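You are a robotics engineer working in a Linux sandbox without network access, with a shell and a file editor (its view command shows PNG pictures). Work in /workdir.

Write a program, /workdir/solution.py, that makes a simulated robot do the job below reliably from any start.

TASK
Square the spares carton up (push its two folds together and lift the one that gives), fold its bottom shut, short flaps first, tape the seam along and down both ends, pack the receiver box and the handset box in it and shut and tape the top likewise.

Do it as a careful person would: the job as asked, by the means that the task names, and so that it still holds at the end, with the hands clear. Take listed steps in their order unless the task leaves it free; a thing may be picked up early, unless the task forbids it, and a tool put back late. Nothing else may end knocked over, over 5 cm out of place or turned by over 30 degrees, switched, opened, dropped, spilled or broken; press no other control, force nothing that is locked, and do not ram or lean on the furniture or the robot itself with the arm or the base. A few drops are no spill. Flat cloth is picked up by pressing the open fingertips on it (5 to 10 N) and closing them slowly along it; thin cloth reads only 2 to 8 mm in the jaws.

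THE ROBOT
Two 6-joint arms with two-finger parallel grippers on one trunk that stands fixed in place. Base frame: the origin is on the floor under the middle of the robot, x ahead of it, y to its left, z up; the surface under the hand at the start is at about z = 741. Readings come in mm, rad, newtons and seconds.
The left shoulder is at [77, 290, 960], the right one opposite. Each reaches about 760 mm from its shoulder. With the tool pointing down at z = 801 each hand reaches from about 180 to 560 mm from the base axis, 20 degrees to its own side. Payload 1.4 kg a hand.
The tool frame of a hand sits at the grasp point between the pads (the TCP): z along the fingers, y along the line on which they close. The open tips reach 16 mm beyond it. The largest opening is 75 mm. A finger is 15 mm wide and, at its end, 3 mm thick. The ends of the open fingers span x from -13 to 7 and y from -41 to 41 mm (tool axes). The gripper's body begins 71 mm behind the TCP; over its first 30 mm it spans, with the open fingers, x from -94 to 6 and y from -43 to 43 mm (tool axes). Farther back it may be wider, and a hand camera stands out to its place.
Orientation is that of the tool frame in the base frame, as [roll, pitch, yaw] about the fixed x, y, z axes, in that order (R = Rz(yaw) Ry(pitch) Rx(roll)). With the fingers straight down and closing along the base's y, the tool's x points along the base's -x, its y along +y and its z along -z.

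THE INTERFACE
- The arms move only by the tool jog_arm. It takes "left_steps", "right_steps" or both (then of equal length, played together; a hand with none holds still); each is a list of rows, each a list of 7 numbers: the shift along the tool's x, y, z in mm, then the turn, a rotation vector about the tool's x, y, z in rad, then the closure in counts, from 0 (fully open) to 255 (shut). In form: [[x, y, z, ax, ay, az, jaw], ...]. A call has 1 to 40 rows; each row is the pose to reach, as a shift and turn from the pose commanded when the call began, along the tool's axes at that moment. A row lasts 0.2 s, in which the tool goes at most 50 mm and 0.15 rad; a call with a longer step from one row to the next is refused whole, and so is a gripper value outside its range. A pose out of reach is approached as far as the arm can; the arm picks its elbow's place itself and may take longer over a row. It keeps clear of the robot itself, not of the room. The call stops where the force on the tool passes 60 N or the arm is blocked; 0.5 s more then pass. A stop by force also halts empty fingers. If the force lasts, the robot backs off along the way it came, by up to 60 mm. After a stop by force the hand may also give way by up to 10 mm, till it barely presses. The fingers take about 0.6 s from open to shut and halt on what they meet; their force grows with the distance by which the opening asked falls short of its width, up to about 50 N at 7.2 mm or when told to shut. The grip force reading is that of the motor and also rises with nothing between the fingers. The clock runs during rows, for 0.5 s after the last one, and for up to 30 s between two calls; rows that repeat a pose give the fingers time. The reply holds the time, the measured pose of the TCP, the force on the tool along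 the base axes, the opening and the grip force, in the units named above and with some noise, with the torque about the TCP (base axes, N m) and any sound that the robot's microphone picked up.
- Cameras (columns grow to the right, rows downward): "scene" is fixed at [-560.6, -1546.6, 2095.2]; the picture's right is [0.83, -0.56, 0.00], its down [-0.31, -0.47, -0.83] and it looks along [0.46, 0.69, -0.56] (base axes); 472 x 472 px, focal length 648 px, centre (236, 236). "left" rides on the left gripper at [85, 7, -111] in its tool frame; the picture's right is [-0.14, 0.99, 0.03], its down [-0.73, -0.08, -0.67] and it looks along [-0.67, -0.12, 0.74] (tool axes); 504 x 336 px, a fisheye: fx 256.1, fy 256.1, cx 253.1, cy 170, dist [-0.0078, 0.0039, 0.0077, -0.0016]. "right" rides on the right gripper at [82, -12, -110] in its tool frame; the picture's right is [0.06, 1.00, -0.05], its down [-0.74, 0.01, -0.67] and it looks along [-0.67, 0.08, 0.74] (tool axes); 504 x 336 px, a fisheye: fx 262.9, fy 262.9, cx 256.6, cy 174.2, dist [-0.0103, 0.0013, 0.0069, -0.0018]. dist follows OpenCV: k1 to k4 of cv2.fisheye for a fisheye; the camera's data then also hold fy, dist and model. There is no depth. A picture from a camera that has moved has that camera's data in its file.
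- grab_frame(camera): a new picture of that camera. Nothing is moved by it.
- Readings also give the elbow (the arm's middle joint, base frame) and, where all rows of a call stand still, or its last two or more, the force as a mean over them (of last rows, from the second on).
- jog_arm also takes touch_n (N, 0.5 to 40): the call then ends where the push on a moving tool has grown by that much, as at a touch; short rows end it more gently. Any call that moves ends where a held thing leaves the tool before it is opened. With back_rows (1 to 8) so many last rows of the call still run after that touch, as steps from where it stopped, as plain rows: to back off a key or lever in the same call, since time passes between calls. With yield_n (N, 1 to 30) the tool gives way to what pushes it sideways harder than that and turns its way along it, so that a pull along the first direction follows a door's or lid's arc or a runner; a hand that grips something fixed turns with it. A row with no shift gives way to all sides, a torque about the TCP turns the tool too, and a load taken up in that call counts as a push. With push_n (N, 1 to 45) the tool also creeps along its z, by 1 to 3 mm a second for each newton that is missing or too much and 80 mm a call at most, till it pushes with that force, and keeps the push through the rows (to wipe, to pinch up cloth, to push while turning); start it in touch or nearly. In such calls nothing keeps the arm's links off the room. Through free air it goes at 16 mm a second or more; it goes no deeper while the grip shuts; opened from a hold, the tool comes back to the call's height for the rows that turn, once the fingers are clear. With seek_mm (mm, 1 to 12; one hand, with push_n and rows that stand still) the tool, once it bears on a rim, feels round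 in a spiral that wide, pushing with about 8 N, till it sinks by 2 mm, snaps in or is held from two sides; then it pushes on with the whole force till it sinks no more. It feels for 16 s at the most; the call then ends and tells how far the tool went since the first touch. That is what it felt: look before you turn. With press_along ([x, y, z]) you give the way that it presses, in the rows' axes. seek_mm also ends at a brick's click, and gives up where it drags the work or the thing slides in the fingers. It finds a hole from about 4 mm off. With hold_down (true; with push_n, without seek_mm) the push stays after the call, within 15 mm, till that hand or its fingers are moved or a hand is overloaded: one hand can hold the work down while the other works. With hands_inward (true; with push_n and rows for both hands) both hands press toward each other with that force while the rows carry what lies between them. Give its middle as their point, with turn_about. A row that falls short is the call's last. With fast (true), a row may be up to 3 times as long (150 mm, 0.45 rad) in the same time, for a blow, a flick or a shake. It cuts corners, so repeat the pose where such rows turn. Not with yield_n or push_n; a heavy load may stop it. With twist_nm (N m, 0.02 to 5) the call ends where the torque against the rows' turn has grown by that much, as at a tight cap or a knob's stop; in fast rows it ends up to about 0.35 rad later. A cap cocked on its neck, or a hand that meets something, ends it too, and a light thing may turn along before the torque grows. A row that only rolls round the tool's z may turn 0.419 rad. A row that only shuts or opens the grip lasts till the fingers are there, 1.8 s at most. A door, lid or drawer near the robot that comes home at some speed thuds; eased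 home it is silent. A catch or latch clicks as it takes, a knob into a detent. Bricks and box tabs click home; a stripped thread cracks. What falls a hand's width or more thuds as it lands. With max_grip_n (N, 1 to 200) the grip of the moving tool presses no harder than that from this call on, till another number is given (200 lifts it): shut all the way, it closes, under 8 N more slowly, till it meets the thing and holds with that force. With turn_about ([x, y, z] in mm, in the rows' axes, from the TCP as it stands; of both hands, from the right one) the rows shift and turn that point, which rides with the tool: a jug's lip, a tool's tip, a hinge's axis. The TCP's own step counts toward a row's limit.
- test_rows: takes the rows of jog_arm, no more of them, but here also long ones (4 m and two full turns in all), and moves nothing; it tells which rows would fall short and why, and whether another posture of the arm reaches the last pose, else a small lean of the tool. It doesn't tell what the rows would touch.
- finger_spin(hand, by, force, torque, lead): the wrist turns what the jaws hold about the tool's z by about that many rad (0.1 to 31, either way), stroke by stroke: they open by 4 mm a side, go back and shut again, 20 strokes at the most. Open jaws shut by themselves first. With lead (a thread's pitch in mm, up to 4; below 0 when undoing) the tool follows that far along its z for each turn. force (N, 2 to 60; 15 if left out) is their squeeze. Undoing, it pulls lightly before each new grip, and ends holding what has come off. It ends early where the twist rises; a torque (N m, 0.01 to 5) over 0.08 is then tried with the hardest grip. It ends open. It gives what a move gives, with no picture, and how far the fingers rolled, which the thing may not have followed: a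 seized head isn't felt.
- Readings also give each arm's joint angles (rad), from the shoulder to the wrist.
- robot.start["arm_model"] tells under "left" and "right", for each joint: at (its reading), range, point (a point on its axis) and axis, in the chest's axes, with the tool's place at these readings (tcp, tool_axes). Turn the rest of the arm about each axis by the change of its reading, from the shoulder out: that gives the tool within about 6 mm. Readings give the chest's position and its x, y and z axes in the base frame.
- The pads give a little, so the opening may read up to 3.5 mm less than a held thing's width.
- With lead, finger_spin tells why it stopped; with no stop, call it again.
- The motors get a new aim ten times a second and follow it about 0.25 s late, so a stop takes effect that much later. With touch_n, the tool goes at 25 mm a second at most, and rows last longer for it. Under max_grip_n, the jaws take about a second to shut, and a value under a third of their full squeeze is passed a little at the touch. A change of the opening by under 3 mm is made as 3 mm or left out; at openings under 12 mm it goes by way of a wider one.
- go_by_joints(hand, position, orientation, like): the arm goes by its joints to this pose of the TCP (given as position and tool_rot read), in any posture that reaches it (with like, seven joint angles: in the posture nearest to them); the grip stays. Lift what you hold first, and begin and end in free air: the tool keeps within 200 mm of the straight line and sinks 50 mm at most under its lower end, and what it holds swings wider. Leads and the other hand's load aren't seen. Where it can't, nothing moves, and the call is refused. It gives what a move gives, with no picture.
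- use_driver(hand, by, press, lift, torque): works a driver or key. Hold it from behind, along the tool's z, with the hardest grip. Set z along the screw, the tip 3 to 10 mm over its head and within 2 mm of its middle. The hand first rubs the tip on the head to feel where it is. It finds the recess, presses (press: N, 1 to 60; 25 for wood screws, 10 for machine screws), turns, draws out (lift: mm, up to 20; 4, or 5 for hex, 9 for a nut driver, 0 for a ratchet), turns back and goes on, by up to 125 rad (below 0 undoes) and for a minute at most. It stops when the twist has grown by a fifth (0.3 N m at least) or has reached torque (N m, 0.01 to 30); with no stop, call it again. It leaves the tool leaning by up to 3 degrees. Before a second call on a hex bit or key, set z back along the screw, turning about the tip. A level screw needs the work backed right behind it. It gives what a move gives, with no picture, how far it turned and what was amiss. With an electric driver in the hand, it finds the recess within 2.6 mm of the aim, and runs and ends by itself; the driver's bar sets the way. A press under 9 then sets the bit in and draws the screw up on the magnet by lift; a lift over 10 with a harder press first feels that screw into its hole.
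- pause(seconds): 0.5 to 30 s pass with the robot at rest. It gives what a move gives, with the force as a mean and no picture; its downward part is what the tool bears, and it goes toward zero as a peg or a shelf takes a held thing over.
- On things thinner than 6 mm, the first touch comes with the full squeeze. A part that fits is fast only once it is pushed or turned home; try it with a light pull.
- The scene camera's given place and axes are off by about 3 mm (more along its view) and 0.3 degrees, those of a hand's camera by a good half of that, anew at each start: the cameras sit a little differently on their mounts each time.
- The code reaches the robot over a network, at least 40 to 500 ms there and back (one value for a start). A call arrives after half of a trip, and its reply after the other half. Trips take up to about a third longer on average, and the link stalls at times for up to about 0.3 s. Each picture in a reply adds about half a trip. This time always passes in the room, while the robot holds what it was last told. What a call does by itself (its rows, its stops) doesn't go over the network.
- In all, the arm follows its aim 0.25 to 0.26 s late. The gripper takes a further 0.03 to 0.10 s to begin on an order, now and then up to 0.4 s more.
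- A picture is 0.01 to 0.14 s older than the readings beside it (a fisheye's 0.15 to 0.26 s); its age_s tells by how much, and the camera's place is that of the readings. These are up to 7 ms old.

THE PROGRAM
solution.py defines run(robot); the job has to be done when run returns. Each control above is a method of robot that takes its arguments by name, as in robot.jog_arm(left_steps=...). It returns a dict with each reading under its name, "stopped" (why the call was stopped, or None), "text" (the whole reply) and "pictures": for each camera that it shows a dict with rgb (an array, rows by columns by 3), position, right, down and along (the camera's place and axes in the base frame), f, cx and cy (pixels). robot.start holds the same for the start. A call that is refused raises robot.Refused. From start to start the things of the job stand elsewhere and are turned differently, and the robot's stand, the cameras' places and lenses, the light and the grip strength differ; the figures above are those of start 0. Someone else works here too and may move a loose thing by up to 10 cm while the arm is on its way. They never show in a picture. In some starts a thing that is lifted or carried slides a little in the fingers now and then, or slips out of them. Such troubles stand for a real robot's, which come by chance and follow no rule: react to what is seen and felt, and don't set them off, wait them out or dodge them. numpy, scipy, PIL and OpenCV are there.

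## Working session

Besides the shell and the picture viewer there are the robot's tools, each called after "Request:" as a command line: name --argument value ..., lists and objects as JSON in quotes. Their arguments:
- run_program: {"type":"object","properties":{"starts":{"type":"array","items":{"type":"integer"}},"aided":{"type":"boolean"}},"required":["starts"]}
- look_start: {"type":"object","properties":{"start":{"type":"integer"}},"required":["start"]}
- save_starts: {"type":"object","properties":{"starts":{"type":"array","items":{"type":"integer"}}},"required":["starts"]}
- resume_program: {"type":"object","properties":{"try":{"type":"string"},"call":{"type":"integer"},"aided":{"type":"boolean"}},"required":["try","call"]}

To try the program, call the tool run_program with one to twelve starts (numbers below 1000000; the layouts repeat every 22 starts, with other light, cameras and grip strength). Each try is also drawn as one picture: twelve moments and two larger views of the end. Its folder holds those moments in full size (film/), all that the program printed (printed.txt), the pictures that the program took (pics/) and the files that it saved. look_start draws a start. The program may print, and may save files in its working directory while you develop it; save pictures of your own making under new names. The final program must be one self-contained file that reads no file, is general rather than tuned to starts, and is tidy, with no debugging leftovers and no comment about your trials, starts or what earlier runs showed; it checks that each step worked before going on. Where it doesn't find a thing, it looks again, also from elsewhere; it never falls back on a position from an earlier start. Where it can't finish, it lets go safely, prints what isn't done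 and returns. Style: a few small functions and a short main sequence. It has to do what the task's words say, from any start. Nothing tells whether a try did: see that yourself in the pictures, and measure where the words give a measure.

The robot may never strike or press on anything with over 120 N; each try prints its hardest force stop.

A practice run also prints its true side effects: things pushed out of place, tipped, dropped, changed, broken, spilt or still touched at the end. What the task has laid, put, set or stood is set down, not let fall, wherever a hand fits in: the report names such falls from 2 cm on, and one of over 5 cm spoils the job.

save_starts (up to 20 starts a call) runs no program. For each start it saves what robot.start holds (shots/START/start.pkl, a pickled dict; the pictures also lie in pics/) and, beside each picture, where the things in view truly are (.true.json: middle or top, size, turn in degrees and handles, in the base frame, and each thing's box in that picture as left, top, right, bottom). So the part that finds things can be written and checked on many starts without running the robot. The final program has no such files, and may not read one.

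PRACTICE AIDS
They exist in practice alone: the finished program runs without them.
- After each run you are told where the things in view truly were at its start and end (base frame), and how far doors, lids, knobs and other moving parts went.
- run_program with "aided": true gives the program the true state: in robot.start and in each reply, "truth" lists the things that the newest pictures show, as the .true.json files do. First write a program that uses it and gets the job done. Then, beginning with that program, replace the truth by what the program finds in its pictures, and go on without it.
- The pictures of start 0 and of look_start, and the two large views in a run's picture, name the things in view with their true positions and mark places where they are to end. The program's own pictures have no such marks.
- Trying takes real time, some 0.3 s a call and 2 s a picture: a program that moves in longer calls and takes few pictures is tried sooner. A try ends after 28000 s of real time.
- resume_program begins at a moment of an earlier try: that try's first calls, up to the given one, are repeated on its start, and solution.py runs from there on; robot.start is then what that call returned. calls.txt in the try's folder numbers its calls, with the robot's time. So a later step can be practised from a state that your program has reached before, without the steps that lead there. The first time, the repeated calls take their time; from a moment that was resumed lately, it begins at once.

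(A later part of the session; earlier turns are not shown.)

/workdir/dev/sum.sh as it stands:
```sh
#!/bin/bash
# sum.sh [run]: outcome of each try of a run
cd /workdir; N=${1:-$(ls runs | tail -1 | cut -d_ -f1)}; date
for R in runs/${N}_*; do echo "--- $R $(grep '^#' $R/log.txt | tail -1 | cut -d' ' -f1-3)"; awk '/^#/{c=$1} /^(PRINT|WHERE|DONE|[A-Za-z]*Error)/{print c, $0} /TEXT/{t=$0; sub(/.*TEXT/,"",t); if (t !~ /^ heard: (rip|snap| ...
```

Request:
run_program --starts '[1,3,4,6,7,8,9,11,16,17]' --aided true

```text
start 1: the program ran to its end; ended at 392 s after 221 calls; force stops 0; side effects: none; picture: runs/084_start1/film.png
truly, at the start (base frame, mm): spares carton middle [530.0, -70.0, 750.0], turned -137.0 degrees; receiver box middle [657.0, 108.0, 766.0], turned 4.0 degrees; spares carton inside top [499.0, -37.0, 822.0], turned -137.0 degrees; handset box middle [475.0, 170.0, 763.0], turned 89.0 degrees; spares carton right bottom flap middle [349.0, -125.0, 753.0], turned to -0.0 degrees (shut 90.0, open 0.0); spares carton back bottom flap middle [369.0, -102.0, 759.0], turned to 0.0 degrees (shut 90.0, open 0.0); spares carton back wall middle [427.0, -165.0, 759.0], turned to 178.0 degrees (shut 90.0, open 0.0); spares carton back top flap middle [486.0, -228.0, 759.0], turned to 0.0 degrees (shut 90.0, open 0.0); spares carton front bottom flap middle [471.0, -7.0, 750.0], turned to 0.0 degrees (shut 90.0, open 0.0); spares carton left bottom flap middle [496.0, 11.0, 757.0], turned to 0.0 degrees (shut 90.0, open 0.0); spares carton left wall middle [552.0, -49.0, 757.0], turned to 2.0 degrees (shut 90.0, open 0.0); spares carton front top flap middle [589.0, -133.0, 750.0], turned to 0.0 degrees (shut 90.0, open 0.0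); spares carton left top flap middle [608.0, -110.0, 757.0], turned to 0.0 degrees (shut 90.0, open 0.0)
truly, at the end (base frame, mm): spares carton middle [530.0, -70.0, 750.0], turned -137.0 degrees; receiver box middle [657.0, 108.0, 766.0], turned 4.0 degrees; spares carton inside top [499.0, -37.0, 822.0], turned -137.0 degrees; handset box middle [475.0, 170.0, 763.0], turned 89.0 degrees; spares carton left bottom flap middle [496.0, 11.0, 757.0], turned to 0.0 degrees (shut 90.0, open 0.0); spares carton front bottom flap middle [471.0, -7.0, 750.0], turned to 0.0 degrees (shut 90.0, open 0.0); spares carton left wall middle [552.0, -49.0, 757.0], turned to 2.0 degrees (shut 90.0, open 0.0); spares carton back bottom flap middle [369.0, -102.0, 759.0], turned to 0.0 degrees (shut 90.0, open 0.0); spares carton left top flap middle [608.0, -110.0, 757.0], turned to 0.0 degrees (shut 90.0, open 0.0); spares carton right bottom flap middle [349.0, -125.0, 753.0], turned to -0.0 degrees (shut 90.0, open 0.0); spares carton front top flap middle [589.0, -133.0, 750.0], turned to 0.0 degrees (shut 90.0, open 0.0); spares carton back wall middle [427.0, -165.0, 759.0], turned to 178.0 degrees (shut 90.0, open 0.0); spares carton right wall middle [405.0, -186.0, 753.0], turned to 2.0 degrees (shut 90.0, open 0.0); spares carton right top flap middle [462.0, -246.0, 753.0], turned to -0.0 degrees (shut 90.0, open 0.0); spares carton back top flap middle [486.0, -228.0, 759.0], turned to 0.0 degrees (shut 90.0, open 0.0)
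truly, parts that move: spares carton right bottom flap turns from 90 (shut) to 0 (open) degrees: -0 at the start, -0 to -0 on the way, -0 at the end; spares carton back bottom flap turns from 90 (shut) to 0 (open) degrees: 0 at the start, 0 to 0 on the way, 0 at the end; spares carton back wall turns from 90 (shut) to 0 (open) degrees: 178 at the start, 178 to 178 on the way, 178 at the end; spares carton back top flap turns from 90 (shut) to 0 (open) degrees: 0 at the start, 0 to 0 on the way, 0 at the end; spares carton front bottom flap turns from 90 (shut) to 0 (open) degrees: 0 at the start, 0 to 0 on the way, 0 at the end; spares carton left bottom flap turns from 90 (shut) to 0 (open) degrees: 0 at the start, 0 to 0 on the way, 0 at the end; spares carton left wall turns from 90 (shut) to 0 (open) degrees: 2 at the start, 2 to 2 on the way, 2 at the end; spares carton front top flap turns from 90 (shut) to 0 (open) degrees: 0 at the start, 0 to 0 on the way, 0 at the end

start 3: the program ran to its end; ended at 1551 s after 600 calls; force stops 0; side effects: none; picture: runs/084_start3/film.png
truly, at the start (base frame, mm): spares carton middle [496.0, -247.0, 746.0], turned -101.0 degrees; receiver box middle [484.0, -4.0, 762.0], turned -72.0 degrees; spares carton inside top [452.0, -238.0, 818.0], turned -101.0 degrees; handset box middle [613.0, 5.0, 759.0], turned 144.0 degrees; spares carton back bottom flap middle [385.0, -368.0, 755.0], turned to 0.0 degrees (shut 90.0, open 0.0); spares carton front bottom flap middle [411.0, -231.0, 746.0], turned to 0.0 degrees (shut 90.0, open 0.0); spares carton right bottom flap middle [384.0, -398.0, 748.0], turned to -0.0 degrees (shut 90.0, open 0.0); spares carton left bottom flap middle [421.0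, -202.0, 752.0], turned to 0.0 degrees (shut 90.0, open 0.0); spares carton back wall middle [470.0, -384.0, 755.0], turned to 178.0 degrees (shut 90.0, open 0.0); spares carton left wall middle [502.0, -217.0, 752.0], turned to 2.0 degrees (shut 90.0, open 0.0); spares carton back top flap middle [555.0, -400.0, 755.0], turned to 0.0 degrees (shut 90.0, open 0.0); spares carton front top flap middle [581.0, -263.0, 746.0], turned to 0.0 degrees (shut 90.0, open 0.0); spares carton left top flap middle [583.0, -233.0, 752.0], turned to 0.0 degrees (shut 90.0, open 0.0)
truly, at the end (base frame, mm): spares carton middle [510.0, -37.0, 797.0], turned -35.0 degrees; blue tape gun middle [597.0, -673.0, 773.0], turned -16.0 degrees
truly, parts that move: spares carton back bottom flap turns from 90 (shut) to 0 (open) degrees: 0 at the start, -0.1 to 90.4 on the way, 90 at the end; spares carton front bottom flap turns from 90 (shut) to 0 (open) degrees: 0 at the start, -1.2 to 90.4 on the way, 90 at the end; spares carton right bottom flap turns from 90 (shut) to 0 (open) degrees: -0 at the start, -0 to 151.9 on the way, 89.7 at the end; spares carton left bottom flap turns from 90 (shut) to 0 (open) degrees: 0 at the start, 0 to 153.8 on the way, 89.7 at the end; spares carton back wall turns from 90 (shut) to 0 (open) degrees: 178 at the start, 45 to 178 on the way, 92.8 at the end; spares carton left wall turns from 90 (shut) to 0 (open) degrees: 2 at the start, 2 to 135 on the way, 87.2 at the end; spares carton back top flap turns from 90 (shut) to 0 (open) degrees: 0 at the start, -0.6 to 90.4 on the way, 90.3 at the end; spares carton front top flap turns from 90 (shut) to 0 (open) degrees: 0 at the start, -2 to 90.3 on the way, 90.3 at the end

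start 4: the program ran to its end; ended at 446 s after 261 calls; force stops 0; side effects: none; picture: runs/084_start4/film.png
truly, at the start (base frame, mm): spares carton middle [360.0, -103.0, 738.0], turned -82.0 degrees; receiver box middle [351.0, 235.0, 753.0], turned -173.0 degrees; spares carton inside top [316.0, -109.0, 809.0], turned -82.0 degrees; handset box middle [502.0, 103.0, 750.0], turned 174.0 degrees; spares carton back wall middle [381.0, -241.0, 747.0], turned to 178.0 degrees (shut 90.0, open 0.0); spares carton back bottom flap middle [295.0, -254.0, 747.0], turned to 0.0 degrees (shut 90.0, open 0.0); spares carton right wall middle [385.0, -271.0, 740.0], turned to 2.0 degrees (shut 90.0, open 0.0); spares carton front bottom flap middle [275.0, -115.0, 738.0], turned to 0.0 degrees (shut 90.0, open 0.0); spares carton back top flap middle [466.0, -228.0, 747.0], turned to 0.0 degrees (shut 90.0, open 0.0); spares carton left wall middle [356.0, -73.0, 744.0], turned to 2.0 degrees (shut 90.0, open 0.0); spares carton left bottom flap middle [274.0, -85.0, 744.0], turned to 0.0 degrees (shut 90.0, open 0.0); spares carton front top flap middle [445.0, -90.0, 738.0], turned to 0.0 degrees (shut 90.0, open 0.0); spares carton left top flap middle [437.0, -61.0, 744.0], turned to 0.0 degrees (shut 90.0, open 0.0); blue tape gun middle [540.0, -496.0, 765.0], turned 19.0 degrees
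truly, at the end (base frame, mm): spares carton middle [360.0, -103.0, 738.0], turned -82.0 degrees; receiver box middle [420.0, 351.0, 753.0], turned -179.0 degrees; spares carton inside top [316.0, -109.0, 809.0], turned -82.0 degrees; handset box middle [416.0, 437.0, 750.0], turned -179.0 degrees; spares carton left bottom flap middle [274.0, -85.0, 744.0], turned to 0.0 degrees (shut 90.0, open 0.0); spares carton back top flap middle [466.0, -228.0, 747.0], turned to 0.0 degrees (shut 90.0, open 0.0); spares carton front bottom flap middle [275.0, -115.0, 738.0], turned to 0.0 degrees (shut 90.0, open 0.0); spares carton right wall middle [385.0, -271.0, 740.0], turned to 2.0 degrees (shut 90.0, open 0.0); spares carton left wall middle [356.0, -73.0, 744.0], turned to 2.0 degrees (shut 90.0, open 0.0); spares carton back wall middle [381.0, -241.0, 747.0], turned to 178.0 degrees (shut 90.0, open 0.0); blue tape gun middle [540.0, -496.0, 765.0], turned 19.0 degrees; spares carton left top flap middle [437.0, -61.0, 744.0], turned to 0.0 degrees (shut 90.0, open 0.0); spares carton back bottom flap middle [295.0, -254.0, 747.0], turned to 0.0 degrees (shut 90.0, open 0.0); spares carton front top flap middle [445.0, -90.0, 738.0], turned to 0.0 degrees (shut 90.0, open 0.0); carton leaflet middle [830.0, -139.0, 869.0], turned -70.0 degrees
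truly, parts that move: spares carton back wall turns from 90 (shut) to 0 (open) degrees: 178 at the start, 178 to 178 on the way, 178 at the end; spares carton back bottom flap turns from 90 (shut) to 0 (open) degrees: 0 at the start, 0 to 0 on the way, 0 at the end; spares carton right wall turns from 90 (shut) to 0 (open) degrees: 2 at the start, 2 to 2 on the way, 2 at the end; spares carton front bottom flap turns from 90 (shut) to 0 (open) degrees: 0 at the start, 0 to 0 on the way, 0 at the end; spares carton back top flap turns from 90 (shut) to 0 (open) degrees: 0 at the start, 0 to 0 on the way, 0 at the end; spares carton left wall turns from 90 (shut) to 0 (open) degrees: 2 at the start, 2 to 2 on the way, 2 at the end; spares carton left bottom flap turns from 90 (shut) to 0 (open) degrees: 0 at the start, 0 to 0 on the way, 0 at the end; spares carton front top flap turns from 90 (shut) to 0 (open) degrees: 0 at the start, 0 to 0 on the way, 0 at the end

start 6: the program ran to its end; ended at 452 s after 255 calls; force stops 0; side effects: none; picture: runs/084_start6/film.png
truly, at the start (base frame, mm): spares carton middle [492.0, -257.0, 735.0], turned -92.0 degrees; receiver box middle [612.0, -33.0, 752.0], turned 74.0 degrees; spares carton inside top [448.0, -255.0, 807.0], turned -92.0 degrees; handset box middle [620.0, 138.0, 749.0], turned 0.0 degrees; spares carton left bottom flap middle [411.0, -223.0, 741.0], turned to 0.0 degrees (shut 90.0, open 0.0); spares carton front bottom flap middle [406.0, -253.0, 735.0], turned to 0.0 degrees (shut 90.0, open 0.0); spares carton back bottom flap middle [400.0, -393.0, 744.0], turned to 0.0 degrees (shut 90.0, open 0.0); spares carton left wall middle [493.0, -226.0, 741.0],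 turned to 2.0 degrees (shut 90.0, open 0.0); spares carton right bottom flap middle [403.0, -423.0, 737.0], turned to -0.0 degrees (shut 90.0, open 0.0); spares carton back wall middle [486.0, -396.0, 744.0], turned to 178.0 degrees (shut 90.0, open 0.0); spares carton right wall middle [485.0, -427.0, 737.0], turned to 2.0 degrees (shut 90.0, open 0.0); spares carton left top flap middle [576.0, -230.0, 741.0], turned to 0.0 degrees (shut 90.0, open 0.0); spares carton front top flap middle [578.0, -260.0, 735.0], turned to 0.0 degrees (shut 90.0, open 0.0); spares carton back top flap middle [573.0, -400.0, 744.0], turned to 0.0 degrees (shut 90.0, open 0.0)
truly, at the end (base frame, mm): spares carton middle [446.0, 14.0, 735.0], turned -89.0 degrees; receiver box middle [627.0, 323.0, 752.0], turned 2.0 degrees; spares carton inside top [401.0, 13.0, 807.0], turned -89.0 degrees; handset box middle [468.0, 345.0, 749.0], turned 2.0 degrees; spares carton right bottom flap middle [366.0, -157.0, 738.0], turned to -0.0 degrees (shut 90.0, open 0.0); spares carton back bottom flap middle [361.0, -127.0, 744.0], turned to 0.0 degrees (shut 90.0, open 0.0); spares carton right wall middle [448.0, -156.0, 737.0], turned to 2.0 degrees (shut 90.0, open 0.0); spares carton back wall middle [448.0, -126.0, 744.0], turned to 178.0 degrees (shut 90.0, open 0.0); spares carton back top flap middle [534.0, -125.0, 743.0], turned to 0.5 degrees (shut 90.0, open 0.0); spares carton left bottom flap middle [363.0, 43.0, 741.0], turned to 0.9 degrees (shut 90.0, open 0.0); spares carton front bottom flap middle [359.0, 13.0, 735.0], turned to -0.5 degrees (shut 90.0, open 0.0)
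truly, parts that move: spares carton left bottom flap turns from 90 (shut) to 0 (open) degrees: 0 at the start, 0 to 0.9 on the way, 0.9 at the end; spares carton front bottom flap turns from 90 (shut) to 0 (open) degrees: 0 at the start, -0.5 to 0 on the way, -0.5 at the end; spares carton back bottom flap turns from 90 (shut) to 0 (open) degrees: 0 at the start, 0 to 0 on the way, 0 at the end; spares carton left wall turns from 90 (shut) to 0 (open) degrees: 2 at the start, 2 to 2 on the way, 2 at the end; spares carton right bottom flap turns from 90 (shut) to 0 (open) degrees: -0 at the start, -0 to -0 on the way, -0 at the end; spares carton back wall turns from 90 (shut) to 0 (open) degrees: 178 at the start, 178 to 178 on the way, 178 at the end; spares carton right wall turns from 90 (shut) to 0 (open) degrees: 2 at the start, 2 to 2 on the way, 2 at the end; spares carton left top flap turns from 90 (shut) to 0 (open) degrees: 0 at the start, 0 to 0 on the way, 0 at the end

start 7: the program ran to its end; ended at 1508 s after 619 calls; force stops 0; side effects: none; picture: runs/084_start7/film.png
truly, at the start (base frame, mm): spares carton middle [390.0, -77.0, 741.0], turned -94.0 degrees; receiver box middle [427.0, 192.0, 757.0], turned -82.0 degrees; spares carton inside top [346.0, -74.0, 813.0], turned -94.0 degrees; handset box middle [577.0, 160.0, 754.0], turned -27.0 degrees; spares carton front bottom flap middle [304.0, -71.0, 741.0], turned to 0.0 degrees (shut 90.0, open 0.0); spares carton left bottom flap middle [310.0, -41.0, 747.0], turned to 0.0 degrees (shut 90.0, open 0.0); spares carton back bottom flap middle [294.0, -210.0, 750.0], turned to 0.0 degrees (shut 90.0, open 0.0); spares carton left wall middle [392.0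, -47.0, 747.0], turned to 2.0 degrees (shut 90.0, open 0.0); spares carton back wall middle [380.0, -216.0, 750.0], turned to 178.0 degrees (shut 90.0, open 0.0); spares carton left top flap middle [475.0, -53.0, 747.0], turned to 0.0 degrees (shut 90.0, open 0.0); spares carton front top flap middle [476.0, -83.0, 741.0], turned to 0.0 degrees (shut 90.0, open 0.0); spares carton back top flap middle [466.0, -222.0, 750.0], turned to 0.0 degrees (shut 90.0, open 0.0)
truly, at the end (base frame, mm): spares carton middle [508.0, -35.0, 792.0], turned -37.0 degrees; blue tape gun middle [592.0, -572.0, 768.0], turned 34.0 degrees
truly, parts that move: spares carton front bottom flap turns from 90 (shut) to 0 (open) degrees: 0 at the start, -0.8 to 90.4 on the way, 90 at the end; spares carton left bottom flap turns from 90 (shut) to 0 (open) degrees: 0 at the start, 0 to 147.2 on the way, 89.7 at the end; spares carton back bottom flap turns from 90 (shut) to 0 (open) degrees: 0 at the start, 0 to 90.4 on the way, 90 at the end; spares carton left wall turns from 90 (shut) to 0 (open) degrees: 2 at the start, 2 to 135 on the way, 88.1 at the end; spares carton back wall turns from 90 (shut) to 0 (open) degrees: 178 at the start, 45 to 178 on the way, 91.9 at the end; spares carton left top flap turns from 90 (shut) to 0 (open) degrees: 0 at the start, -76 to 153.4 on the way, 92.8 at the end; spares carton front top flap turns from 90 (shut) to 0 (open) degrees: 0 at the start, -0.5 to 90.4 on the way, 90.4 at the end; spares carton back top flap turns from 90 (shut) to 0 (open) degrees: 0 at the start, -0.7 to 90.4 on the way, 90.3 at the end

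start 8: the program ran to its end; ended at 580 s after 359 calls; force stops 0; side effects: none; picture: runs/084_start8/film.png
truly, at the start (base frame, mm): spares carton middle [463.0, -204.0, 738.0], turned -98.0 degrees; receiver box middle [382.0, 45.0, 755.0], turned 90.0 degrees; spares carton inside top [419.0, -197.0, 809.0], turned -98.0 degrees; handset box middle [602.0, -14.0, 752.0], turned -68.0 degrees; spares carton back bottom flap middle [357.0, -330.0, 746.0], turned to 0.0 degrees (shut 90.0, open 0.0); spares carton front bottom flap middle [377.0, -191.0, 738.0], turned to 0.0 degrees (shut 90.0, open 0.0); spares carton left bottom flap middle [386.0, -162.0, 744.0], turned to 0.0 degrees (shut 90.0, open 0.0); spares carton right bottom flap middle [356.0, -360.0, 740.0], turned to -0.0 degrees (shut 90.0, open 0.0); spares carton back wall middle [442.0, -342.0, 746.0], turned to 178.0 degrees (shut 90.0, open 0.0); spares carton left wall middle [467.0, -174.0, 744.0], turned to 2.0 degrees (shut 90.0, open 0.0); spares carton right wall middle [438.0, -372.0, 740.0], turned to 2.0 degrees (shut 90.0, open 0.0); spares carton back top flap middle [528.0, -355.0, 746.0], turned to 0.0 degrees (shut 90.0, open 0.0); spares carton front top flap middle [548.0, -216.0, 738.0], turned to 0.0 degrees (shut 90.0, open 0.0); spares carton left top flap middle [549.0, -186.0, 744.0], turned to 0.0 degrees (shut 90.0, open 0.0)
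truly, at the end (base frame, mm): spares carton middle [463.0, -204.0, 738.0], turned -98.0 degrees; receiver box middle [382.0, 45.0, 755.0], turned 90.0 degrees; spares carton inside top [419.0, -197.0, 809.0], turned -98.0 degrees; handset box middle [602.0, -14.0, 752.0], turned -68.0 degrees; spares carton left bottom flap middle [386.0, -162.0, 744.0], turned to 0.0 degrees (shut 90.0, open 0.0); spares carton front bottom flap middle [377.0, -191.0, 738.0], turned to 0.0 degrees (shut 90.0, open 0.0); spares carton left wall middle [467.0, -174.0, 744.0], turned to 2.0 degrees (shut 90.0, open 0.0); spares carton back bottom flap middle [357.0, -330.0, 746.0], turned to 0.0 degrees (shut 90.0, open 0.0); spares carton left top flap middle [549.0, -186.0, 744.0], turned to 0.0 degrees (shut 90.0, open 0.0); spares carton back wall middle [442.0, -342.0, 746.0], turned to 178.0 degrees (shut 90.0, open 0.0); spares carton front top flap middle [548.0, -216.0, 738.0], turned to 0.0 degrees (shut 90.0, open 0.0); spares carton right bottom flap middle [356.0, -360.0, 740.0], turned to -0.0 degrees (shut 90.0, open 0.0); spares carton right wall middle [438.0, -372.0, 740.0], turned to 2.0 degrees (shut 90.0, open 0.0); spares carton back top flap middle [528.0, -355.0, 746.0], turned to 0.0 degrees (shut 90.0, open 0.0)
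truly, parts that move: spares carton back bottom flap turns from 90 (shut) to 0 (open) degrees: 0 at the start, 0 to 0 on the way, 0 at the end; spares carton front bottom flap turns from 90 (shut) to 0 (open) degrees: 0 at the start, 0 to 0 on the way, 0 at the end; spares carton left bottom flap turns from 90 (shut) to 0 (open) degrees: 0 at the start, 0 to 0 on the way, 0 at the end; spares carton right bottom flap turns from 90 (shut) to 0 (open) degrees: -0 at the start, -0 to -0 on the way, -0 at the end; spares carton back wall turns from 90 (shut) to 0 (open) degrees: 178 at the start, 178 to 178 on the way, 178 at the end; spares carton left wall turns from 90 (shut) to 0 (open) degrees: 2 at the start, 2 to 2 on the way, 2 at the end; spares carton right wall turns from 90 (shut) to 0 (open) degrees: 2 at the start, 2 to 2 on the way, 2 at the end; spares carton back top flap turns from 90 (shut) to 0 (open) degrees: 0 at the start, 0 to 0 on the way, 0 at the end

start 9: the program ran to its end; ended at 1085 s after 413 calls; force stops 0; side effects: none; picture: runs/084_start9/film.png
truly, at the start (base frame, mm): spares carton middle [450.0, -85.0, 744.0], turned -69.0 degrees; receiver box middle [386.0, 134.0, 759.0], turned -41.0 degrees; spares carton inside top [408.0, -101.0, 816.0], turned -69.0 degrees; handset box middle [598.0, 100.0, 756.0], turned 53.0 degrees; spares carton back bottom flap middle [420.0, -247.0, 753.0], turned to 0.0 degrees (shut 90.0, open 0.0); spares carton front bottom flap middle [369.0, -116.0, 744.0], turned to 0.0 degrees (shut 90.0, open 0.0); spares carton back wall middle [501.0, -215.0, 753.0], turned to 178.0 degrees (shut 90.0, open 0.0); spares carton left bottom flap middle [362.0, -87.0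, 750.0], turned to 0.0 degrees (shut 90.0, open 0.0); spares carton right wall middle [512.0, -243.0, 746.0], turned to 2.0 degrees (shut 90.0, open 0.0); spares carton left wall middle [439.0, -57.0, 750.0], turned to 2.0 degrees (shut 90.0, open 0.0); spares carton back top flap middle [581.0, -184.0, 753.0], turned to 0.0 degrees (shut 90.0, open 0.0); spares carton front top flap middle [530.0, -53.0, 744.0], turned to 0.0 degrees (shut 90.0, open 0.0); spares carton left top flap middle [515.0, -27.0, 750.0], turned to 0.0 degrees (shut 90.0, open 0.0); blue tape gun middle [591.0, -473.0, 771.0], turned -16.0 degrees
truly, at the end (base frame, mm): spares carton middle [507.0, -35.0, 795.0], turned -37.0 degrees; spares carton inside top [464.0, -93.0, 750.0], turned -37.0 degrees; blue tape gun middle [592.0, -474.0, 771.0], turned -17.0 degrees; spares carton back wall middle [426.0, -154.0, 795.0], turned to 92.8 degrees (shut 90.0, open 0.0); spares carton right wall middle [548.0, -156.0, 795.0], turned to 87.2 degrees (shut 90.0, open 0.0); spares carton right top flap middle [518.0, -136.0, 841.0], turned to 90.0 degrees (shut 90.0, open 0.0); spares carton back top flap middle [447.0, -125.0, 845.0], turned to 90.3 degrees (shut 90.0, open 0.0); spares carton front top flap middle [486.0, -64.0, 845.0], turned to 90.3 degrees (shut 90.0, open 0.0); spares carton left top flap middle [415.0, -53.0, 841.0], turned to 90.7 degrees (shut 90.0, open 0.0); spares carton left wall middle [385.0, -33.0, 795.0], turned to 87.2 degrees (shut 90.0, open 0.0)
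truly, parts that move: spares carton back bottom flap turns from 90 (shut) to 0 (open) degrees: 0 at the start, 0 to 90.3 on the way, 90 at the end; spares carton front bottom flap turns from 90 (shut) to 0 (open) degrees: 0 at the start, -0.6 to 90.4 on the way, 90 at the end; spares carton back wall turns from 90 (shut) to 0 (open) degrees: 178 at the start, 45 to 178 on the way, 92.8 at the end; spares carton left bottom flap turns from 90 (shut) to 0 (open) degrees: 0 at the start, 0 to 150.3 on the way, 89.7 at the end; spares carton right wall turns from 90 (shut) to 0 (open) degrees: 2 at the start, 2 to 135 on the way, 87.2 at the end; spares carton left wall turns from 90 (shut) to 0 (open) degrees: 2 at the start, 2 to 135 on the way, 87.2 at the end; spares carton back top flap turns from 90 (shut) to 0 (open) degrees: 0 at the start, -0.8 to 90.4 on the way, 90.3 at the end; spares carton front top flap turns from 90 (shut) to 0 (open) degrees: 0 at the start, 0 to 90.3 on the way, 90.3 at the end

start 11: the program ran to its end; ended at 1187 s after 476 calls; force stops 0; side effects: none; picture: runs/084_start11/film.png
truly, at the start (base frame, mm): spares carton middle [513.0, -141.0, 742.0], turned -122.0 degrees; receiver box middle [459.0, 185.0, 758.0], turned -13.0 degrees; spares carton inside top [476.0, -117.0, 813.0], turned -122.0 degrees; handset box middle [582.0, 79.0, 755.0], turned 7.0 degrees; spares carton back bottom flap middle [366.0, -214.0, 750.0], turned to 0.0 degrees (shut 90.0, open 0.0); spares carton right bottom flap middle [353.0, -241.0, 744.0], turned to -0.0 degrees (shut 90.0, open 0.0); spares carton back wall middle [439.0, -259.0, 750.0], turned to 178.0 degrees (shut 90.0, open 0.0); spares carton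 front bottom flap middle [440.0, -95.0, 742.0], turned to 0.0 degrees (shut 90.0, open 0.0); spares carton left bottom flap middle [460.0, -72.0, 748.0], turned to 0.0 degrees (shut 90.0, open 0.0); spares carton left wall middle [530.0, -116.0, 748.0], turned to 2.0 degrees (shut 90.0, open 0.0); spares carton back top flap middle [512.0, -305.0, 750.0], turned to 0.0 degrees (shut 90.0, open 0.0); spares carton front top flap middle [587.0, -187.0, 742.0], turned to 0.0 degrees (shut 90.0, open 0.0); spares carton left top flap middle [599.0, -159.0, 748.0], turned to 0.0 degrees (shut 90.0, open 0.0)
truly, at the end (base frame, mm): spares carton middle [512.0, -39.0, 792.0], turned -36.0 degrees; spares carton inside top [470.0, -97.0, 748.0], turned -36.0 degrees; blue tape gun middle [605.0, -515.0, 769.0], turned -8.0 degrees; spares carton back wall middle [426.0, -155.0, 792.0], turned to 89.4 degrees (shut 90.0, open 0.0); spares carton right wall middle [552.0, -157.0, 792.0], turned to 90.6 degrees (shut 90.0, open 0.0); spares carton right top flap middle [523.0, -135.0, 838.0], turned to 91.5 degrees (shut 90.0, open 0.0); spares carton back top flap middle [447.0, -126.0, 843.0], turned to 90.5 degrees (shut 90.0, open 0.0); spares carton front top flap middle [491.0, -68.0, 843.0], turned to 90.4 degrees (shut 90.0, open 0.0)
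truly, parts that move: spares carton back bottom flap turns from 90 (shut) to 0 (open) degrees: 0 at the start, 0 to 90.6 on the way, 90 at the end; spares carton right bottom flap turns from 90 (shut) to 0 (open) degrees: -0 at the start, -0 to 152.5 on the way, 89.8 at the end; spares carton back wall turns from 90 (shut) to 0 (open) degrees: 178 at the start, 45 to 178 on the way, 89.4 at the end; spares carton front bottom flap turns from 90 (shut) to 0 (open) degrees: 0 at the start, -0.6 to 90.7 on the way, 90 at the end; spares carton left bottom flap turns from 90 (shut) to 0 (open) degrees: 0 at the start, 0 to 156.6 on the way, 89.7 at the end; spares carton left wall turns from 90 (shut) to 0 (open) degrees: 2 at the start, 2 to 135 on the way, 90.6 at the end; spares carton back top flap turns from 90 (shut) to 0 (open) degrees: 0 at the start, -0.8 to 90.5 on the way, 90.5 at the end; spares carton front top flap turns from 90 (shut) to 0 (open) degrees: 0 at the start, -1.3 to 90.4 on the way, 90.4 at the end

start 16: the program ran to its end; ended at 1210 s after 478 calls; force stops 0; side effects: none; picture: runs/084_start16/film.png
truly, at the start (base frame, mm): spares carton middle [378.0, -114.0, 748.0], turned -26.0 degrees; receiver box middle [277.0, 82.0, 764.0], turned 80.0 degrees; spares carton inside top [359.0, -154.0, 819.0], turned -26.0 degrees; handset box middle [429.0, 195.0, 761.0], turned -11.0 degrees; spares carton left bottom flap middle [316.0, -176.0, 754.0], turned to 0.0 degrees (shut 90.0, open 0.0); spares carton front bottom flap middle [341.0, -192.0, 748.0], turned to 0.0 degrees (shut 90.0, open 0.0); spares carton left wall middle [351.0, -101.0, 754.0], turned to 2.0 degrees (shut 90.0, open 0.0); spares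 carton back bottom flap middle [467.0, -252.0, 756.0], turned to 0.0 degrees (shut 90.0, open 0.0); spares carton back wall middle [505.0, -175.0, 756.0], turned to 178.0 degrees (shut 90.0, open 0.0); spares carton left top flap middle [387.0, -27.0, 754.0], turned to 0.0 degrees (shut 90.0, open 0.0); spares carton front top flap middle [416.0, -36.0, 748.0], turned to 0.0 degrees (shut 90.0, open 0.0); spares carton back top flap middle [542.0, -97.0, 756.0], turned to 0.0 degrees (shut 90.0, open 0.0); spares carton right top flap middle [567.0, -113.0, 750.0], turned to -0.0 degrees (shut 90.0, open 0.0); blue tape gun middle [580.0, -513.0, 775.0], turned 46.0 degrees
truly, at the end (base frame, mm): spares carton middle [528.0, -50.0, 798.0], turned -35.0 degrees; receiver box middle [483.0, -147.0, 772.0], turned 146.0 degrees; spares carton front top flap middle [508.0, -79.0, 849.0], turned to 90.4 degrees (shut 90.0, open 0.0); spares carton left top flap middle [435.0, -72.0, 844.0], turned to 91.4 degrees (shut 90.0, open 0.0); spares carton back top flap middle [469.0, -141.0, 849.0], turned to 90.4 degrees (shut 90.0, open 0.0); spares carton right top flap middle [543.0, -148.0, 845.0], turned to 90.7 degrees (shut 90.0, open 0.0); blue tape gun middle [560.0, -654.0, 775.0], turned -61.0 degrees; spares carton left wall middle [405.0, -52.0, 798.0], turned to 88.7 degrees (shut 90.0, open 0.0); spares carton back wall middle [449.0, -170.0, 798.0], turned to 91.3 degrees (shut 90.0, open 0.0)
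truly, parts that move: spares carton left bottom flap turns from 90 (shut) to 0 (open) degrees: 0 at the start, 0 to 144.5 on the way, 89.7 at the end; spares carton front bottom flap turns from 90 (shut) to 0 (open) degrees: 0 at the start, -0.6 to 90.4 on the way, 90 at the end; spares carton left wall turns from 90 (shut) to 0 (open) degrees: 2 at the start, 2 to 135 on the way, 88.7 at the end; spares carton back bottom flap turns from 90 (shut) to 0 (open) degrees: 0 at the start, 0 to 90.4 on the way, 90 at the end; spares carton back wall turns from 90 (shut) to 0 (open) degrees: 178 at the start, 45 to 178 on the way, 91.3 at the end; spares carton left top flap turns from 90 (shut) to 0 (open) degrees: 0 at the start, -74.4 to 151.1 on the way, 91.4 at the end; spares carton front top flap turns from 90 (shut) to 0 (open) degrees: 0 at the start, -1 to 90.4 on the way, 90.4 at the end; spares carton back top flap turns from 90 (shut) to 0 (open) degrees: 0 at the start, -0.6 to 90.5 on the way, 90.4 at the end

start 17: the program ran to its end; ended at 1198 s after 418 calls; force stops 0; side effects: none; picture: runs/084_start17/film.png
truly, at the start (base frame, mm): spares carton middle [468.0, -112.0, 748.0], turned -122.0 degrees; receiver box middle [656.0, 91.0, 764.0], turned 177.0 degrees; spares carton inside top [430.0, -89.0, 820.0], turned -122.0 degrees; handset box middle [401.0, 180.0, 761.0], turned 81.0 degrees; spares carton back bottom flap middle [321.0, -186.0, 757.0], turned to 0.0 degrees (shut 90.0, open 0.0); spares carton right bottom flap middle [308.0, -213.0, 750.0], turned to -0.0 degrees (shut 90.0, open 0.0); spares carton back wall middle [394.0, -231.0, 757.0], turned to 178.0 degrees (shut 90.0, open 0.0); spares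 carton right wall middle [378.0, -257.0, 750.0], turned to 2.0 degrees (shut 90.0, open 0.0); spares carton front bottom flap middle [394.0, -67.0, 748.0], turned to 0.0 degrees (shut 90.0, open 0.0); spares carton left bottom flap middle [413.0, -43.0, 754.0], turned to 0.0 degrees (shut 90.0, open 0.0); spares carton back top flap middle [467.0, -277.0, 757.0], turned to 0.0 degrees (shut 90.0, open 0.0); spares carton left wall middle [483.0, -87.0, 754.0], turned to 2.0 degrees (shut 90.0, open 0.0); spares carton right top flap middle [448.0, -300.0, 750.0], turned to -0.0 degrees (shut 90.0, open 0.0); spares carton front top flap middle [541.0, -158.0, 748.0], turned to 0.0 degrees (shut 90.0, open 0.0); spares carton left top flap middle [554.0, -130.0, 754.0], turned to 0.0 degrees (shut 90.0, open 0.0)
truly, at the end (base frame, mm): spares carton middle [508.0, -36.0, 799.0], turned -35.0 degrees; blue tape gun middle [503.0, -538.0, 775.0], turned 77.0 degrees
truly, parts that move: spares carton back bottom flap turns from 90 (shut) to 0 (open) degrees: 0 at the start, 0 to 90.4 on the way, 90 at the end; spares carton right bottom flap turns from 90 (shut) to 0 (open) degrees: -0 at the start, -0 to 160.9 on the way, 89.7 at the end; spares carton back wall turns from 90 (shut) to 0 (open) degrees: 178 at the start, 45 to 178 on the way, 92.1 at the end; spares carton right wall turns from 90 (shut) to 0 (open) degrees: 2 at the start, 2 to 135 on the way, 87.9 at the end; spares carton front bottom flap turns from 90 (shut) to 0 (open) degrees: 0 at the start, -0.9 to 90.4 on the way, 90 at the end; spares carton left bottom flap turns from 90 (shut) to 0 (open) degrees: 0 at the start, 0 to 147.4 on the way, 89.7 at the end; spares carton back top flap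 turns from 90 (shut) to 0 (open) degrees: 0 at the start, -0.8 to 90.4 on the way, 90.4 at the end; spares carton left wall turns from 90 (shut) to 0 (open) degrees: 2 at the start, 2 to 135 on the way, 87.9 at the end
```

```bash
cd /workdir && dev/sum.sh 084 && wc -l dev/*.py
```

```text
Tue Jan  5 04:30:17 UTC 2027
--- runs/084_start1 #220 take 392
#52 PRINT Trying again: the handset box is not where it was.
#52 WHERE park:carry(rig, rig.left, box, free_spot(rig, box, PARKING)) carry:take(rig, hand, thing, lambda: grips(hand, thing, spot)[0]) take:check(thing.locate([View(hand)]) is not None and grip(), f"t
#108 PRINT Trying again: the handset box is not where it was.
#108 WHERE park:carry(rig, rig.left, box, free_spot(rig, box, PARKING)) carry:take(rig, hand, thing, lambda: grips(hand, thing, spot)[0]) take:check(thing.locate([View(hand)]) is not None and grip(), f"t
#164 PRINT Trying again: the handset box is not where it was.
#164 WHERE park:carry(rig, rig.left, box, free_spot(rig, box, PARKING)) carry:take(rig, hand, thing, lambda: grips(hand, thing, spot)[0]) take:check(thing.locate([View(hand)]) is not None and grip(), f"t
--- runs/084_start11 #474 put 1187
#67 PRINT Trying again: the fingers do not get round the handset box.
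#67 WHERE park:carry(rig, rig.left, box, free_spot(rig, box, PARKING)) carry:take(rig, hand, thing, lambda: grips(hand, thing, spot)[0]) take:check(hand.off() < 12, f"the fingers do not get round the {t
#474 DONE
--- runs/084_start16 #478 anchor 1210
#208 PRINT Trying again: the tape does not run as it should.
#208 WHERE tape:lay_tape(rig, top) lay_tape:stroke("rip", roller(115, -6, 8, -5 * u)) stroke:check(sound in rig.heard and right.off() < 22, "the tape doe
#470 PRINT Trying again: the tape does not run as it should.
#470 WHERE tape:lay_tape(rig, top) lay_tape:stroke("rip", roller(-115, -42, -55, 5 * u)) stroke:check(sound in rig.heard and right.off() < 22, "the tape doe
#477 put  heard: thud | stopped in row 4 (right hand): the held thing left the tool; the commanded pose is now the measured one
--- runs/084_start17 #416 put 1197
#416 DONE
--- runs/084_start3 #598 put 1550
#271 PRINT Trying again: the carton does not slide.
#271 WHERE slide:raise Trouble("the carton does not slide")
#364 PRINT Trying again: the carton does not slide.
#364 WHERE slide:raise Trouble("the carton does not slide")
#598 DONE
--- runs/084_start4 #261 anchor 446
#79 shove  left hand out of reach, approached as far as the arm can: row 7 (row 7: the arm would meet the robot's body; short by 5.0 mm and 0.0 rad)
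#81 PRINT Trying again: a move was stopped.
#81 WHERE slide:shove(rig, spot) shove:rig.move(ways, 70)
#139 shove  left hand out of reach, approached as far as the arm can: row 7 (row 7: the arm would meet the robot's body; short by 5.0 mm and 0.0 rad)
#141 PRINT Trying again: a move was stopped.
#141 WHERE slide:shove(rig, spot) shove:rig.move(ways, 70)
#199 shove  left hand out of reach, approached as far as the arm can: row 7 (row 7: the arm would meet the robot's body; short by 4.0 mm and 0.0 rad)
#201 PRINT Trying again: a move was stopped.
#201 WHERE slide:shove(rig, spot) shove:rig.move(ways, 70)
#259 shove  left hand out of reach, approached as far as the arm can: row 7 (row 7: the arm would meet the robot's body; short by 5.0 mm and 0.0 rad)
--- runs/084_start6 #252 look_round 448
#73 PRINT Trying again: the receiver box is not where it was put.
#73 WHERE park:carry(rig, rig.right, box, between) carry:check(thing.locate([View(hand)]) is not None, f"the {thing.n
#146 PRINT Trying again: the tape gun is out of reach.
#146 WHERE carry:check(all(grips(hand, thing, spot)), f"the {thing.name} is o
#199 PRINT Trying again: the tape gun is out of reach.
#199 WHERE carry:check(all(grips(hand, thing, spot)), f"the {thing.name} is o
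#252 PRINT Trying again: the tape gun is out of reach.
#252 WHERE carry:check(all(grips(hand, thing, spot)), f"the {thing.name} is o
#252 RuntimeError: enough
--- runs/084_start7 #617 put 1507
#48 PRINT Trying again: the tape gun is not to be seen.
#48 WHERE find_things:check(thing.locate(views, (30, 30, 15), *size) is not None, 
#151 PRINT Trying again: the tape gun is not to be seen.
#151 WHERE find_things:check(thing.locate(views, (30, 30, 15), *size) is not None, 
#617 DONE
--- runs/084_start8 #357 survey 580
#48 PRINT Trying again: the tape gun is not to be seen.
#48 WHERE find_things:check(thing.locate(views, (30, 30, 15), *size) is not None, 
#151 PRINT Trying again: the tape gun is not to be seen.
#151 WHERE find_things:check(thing.locate(views, (30, 30, 15), *size) is not None, 
#254 PRINT Trying again: the tape gun is not to be seen.
#254 WHERE find_things:check(thing.locate(views, (30, 30, 15), *size) is not None, 
--- runs/084_start9 #411 put 1084
#411 DONE
    70 dev/ba.py
    25 dev/ba2.py
    14 dev/ba3.py
    15 dev/ba4.py
    17 dev/ba5.py
    38 dev/ba6.py
    17 dev/ba7.py
    19 dev/ba8.py
    26 dev/ba9.py
   128 dev/base0.py
    13 dev/build.py
    33 dev/cam.py
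    30 dev/camerr.py
    32 dev/coll.py
   118 dev/dev.py
    42 dev/dry.py
     8 dev/ed.py
   206 dev/find.py
    48 dev/genposes.py
   101 dev/geo.py
     8 dev/gun0.py
    23 dev/gunk.py
   101 dev/handle.py
   436 dev/job.py
   280 dev/job_old.py
    39 dev/kin.py
    30 dev/layouts.py
    33 dev/lib.py
     3 dev/m.py
     2 dev/m_all.py
     6 dev/m_cal.py
    20 dev/m_long.py
    24 dev/m_square.py
    20 dev/m_tumble.py
   181 dev/motion.py
   135 dev/motion_old.py
    10 dev/plot.py
   153 dev/see.py
    23 dev/sheet.py
    18 dev/t1.py
    13 dev/t10.py
    17 dev/t11.py
    16 dev/t2.py
    19 dev/t3.py
    14 dev/t4.py
     8 dev/t5.py
    34 dev/t6.py
    39 dev/t7.py
    31 dev/t8.py
    19 dev/t9.py
    31 dev/tapek.py
    61 dev/x1.py
     7 dev/zoom.py
  2854 total
```

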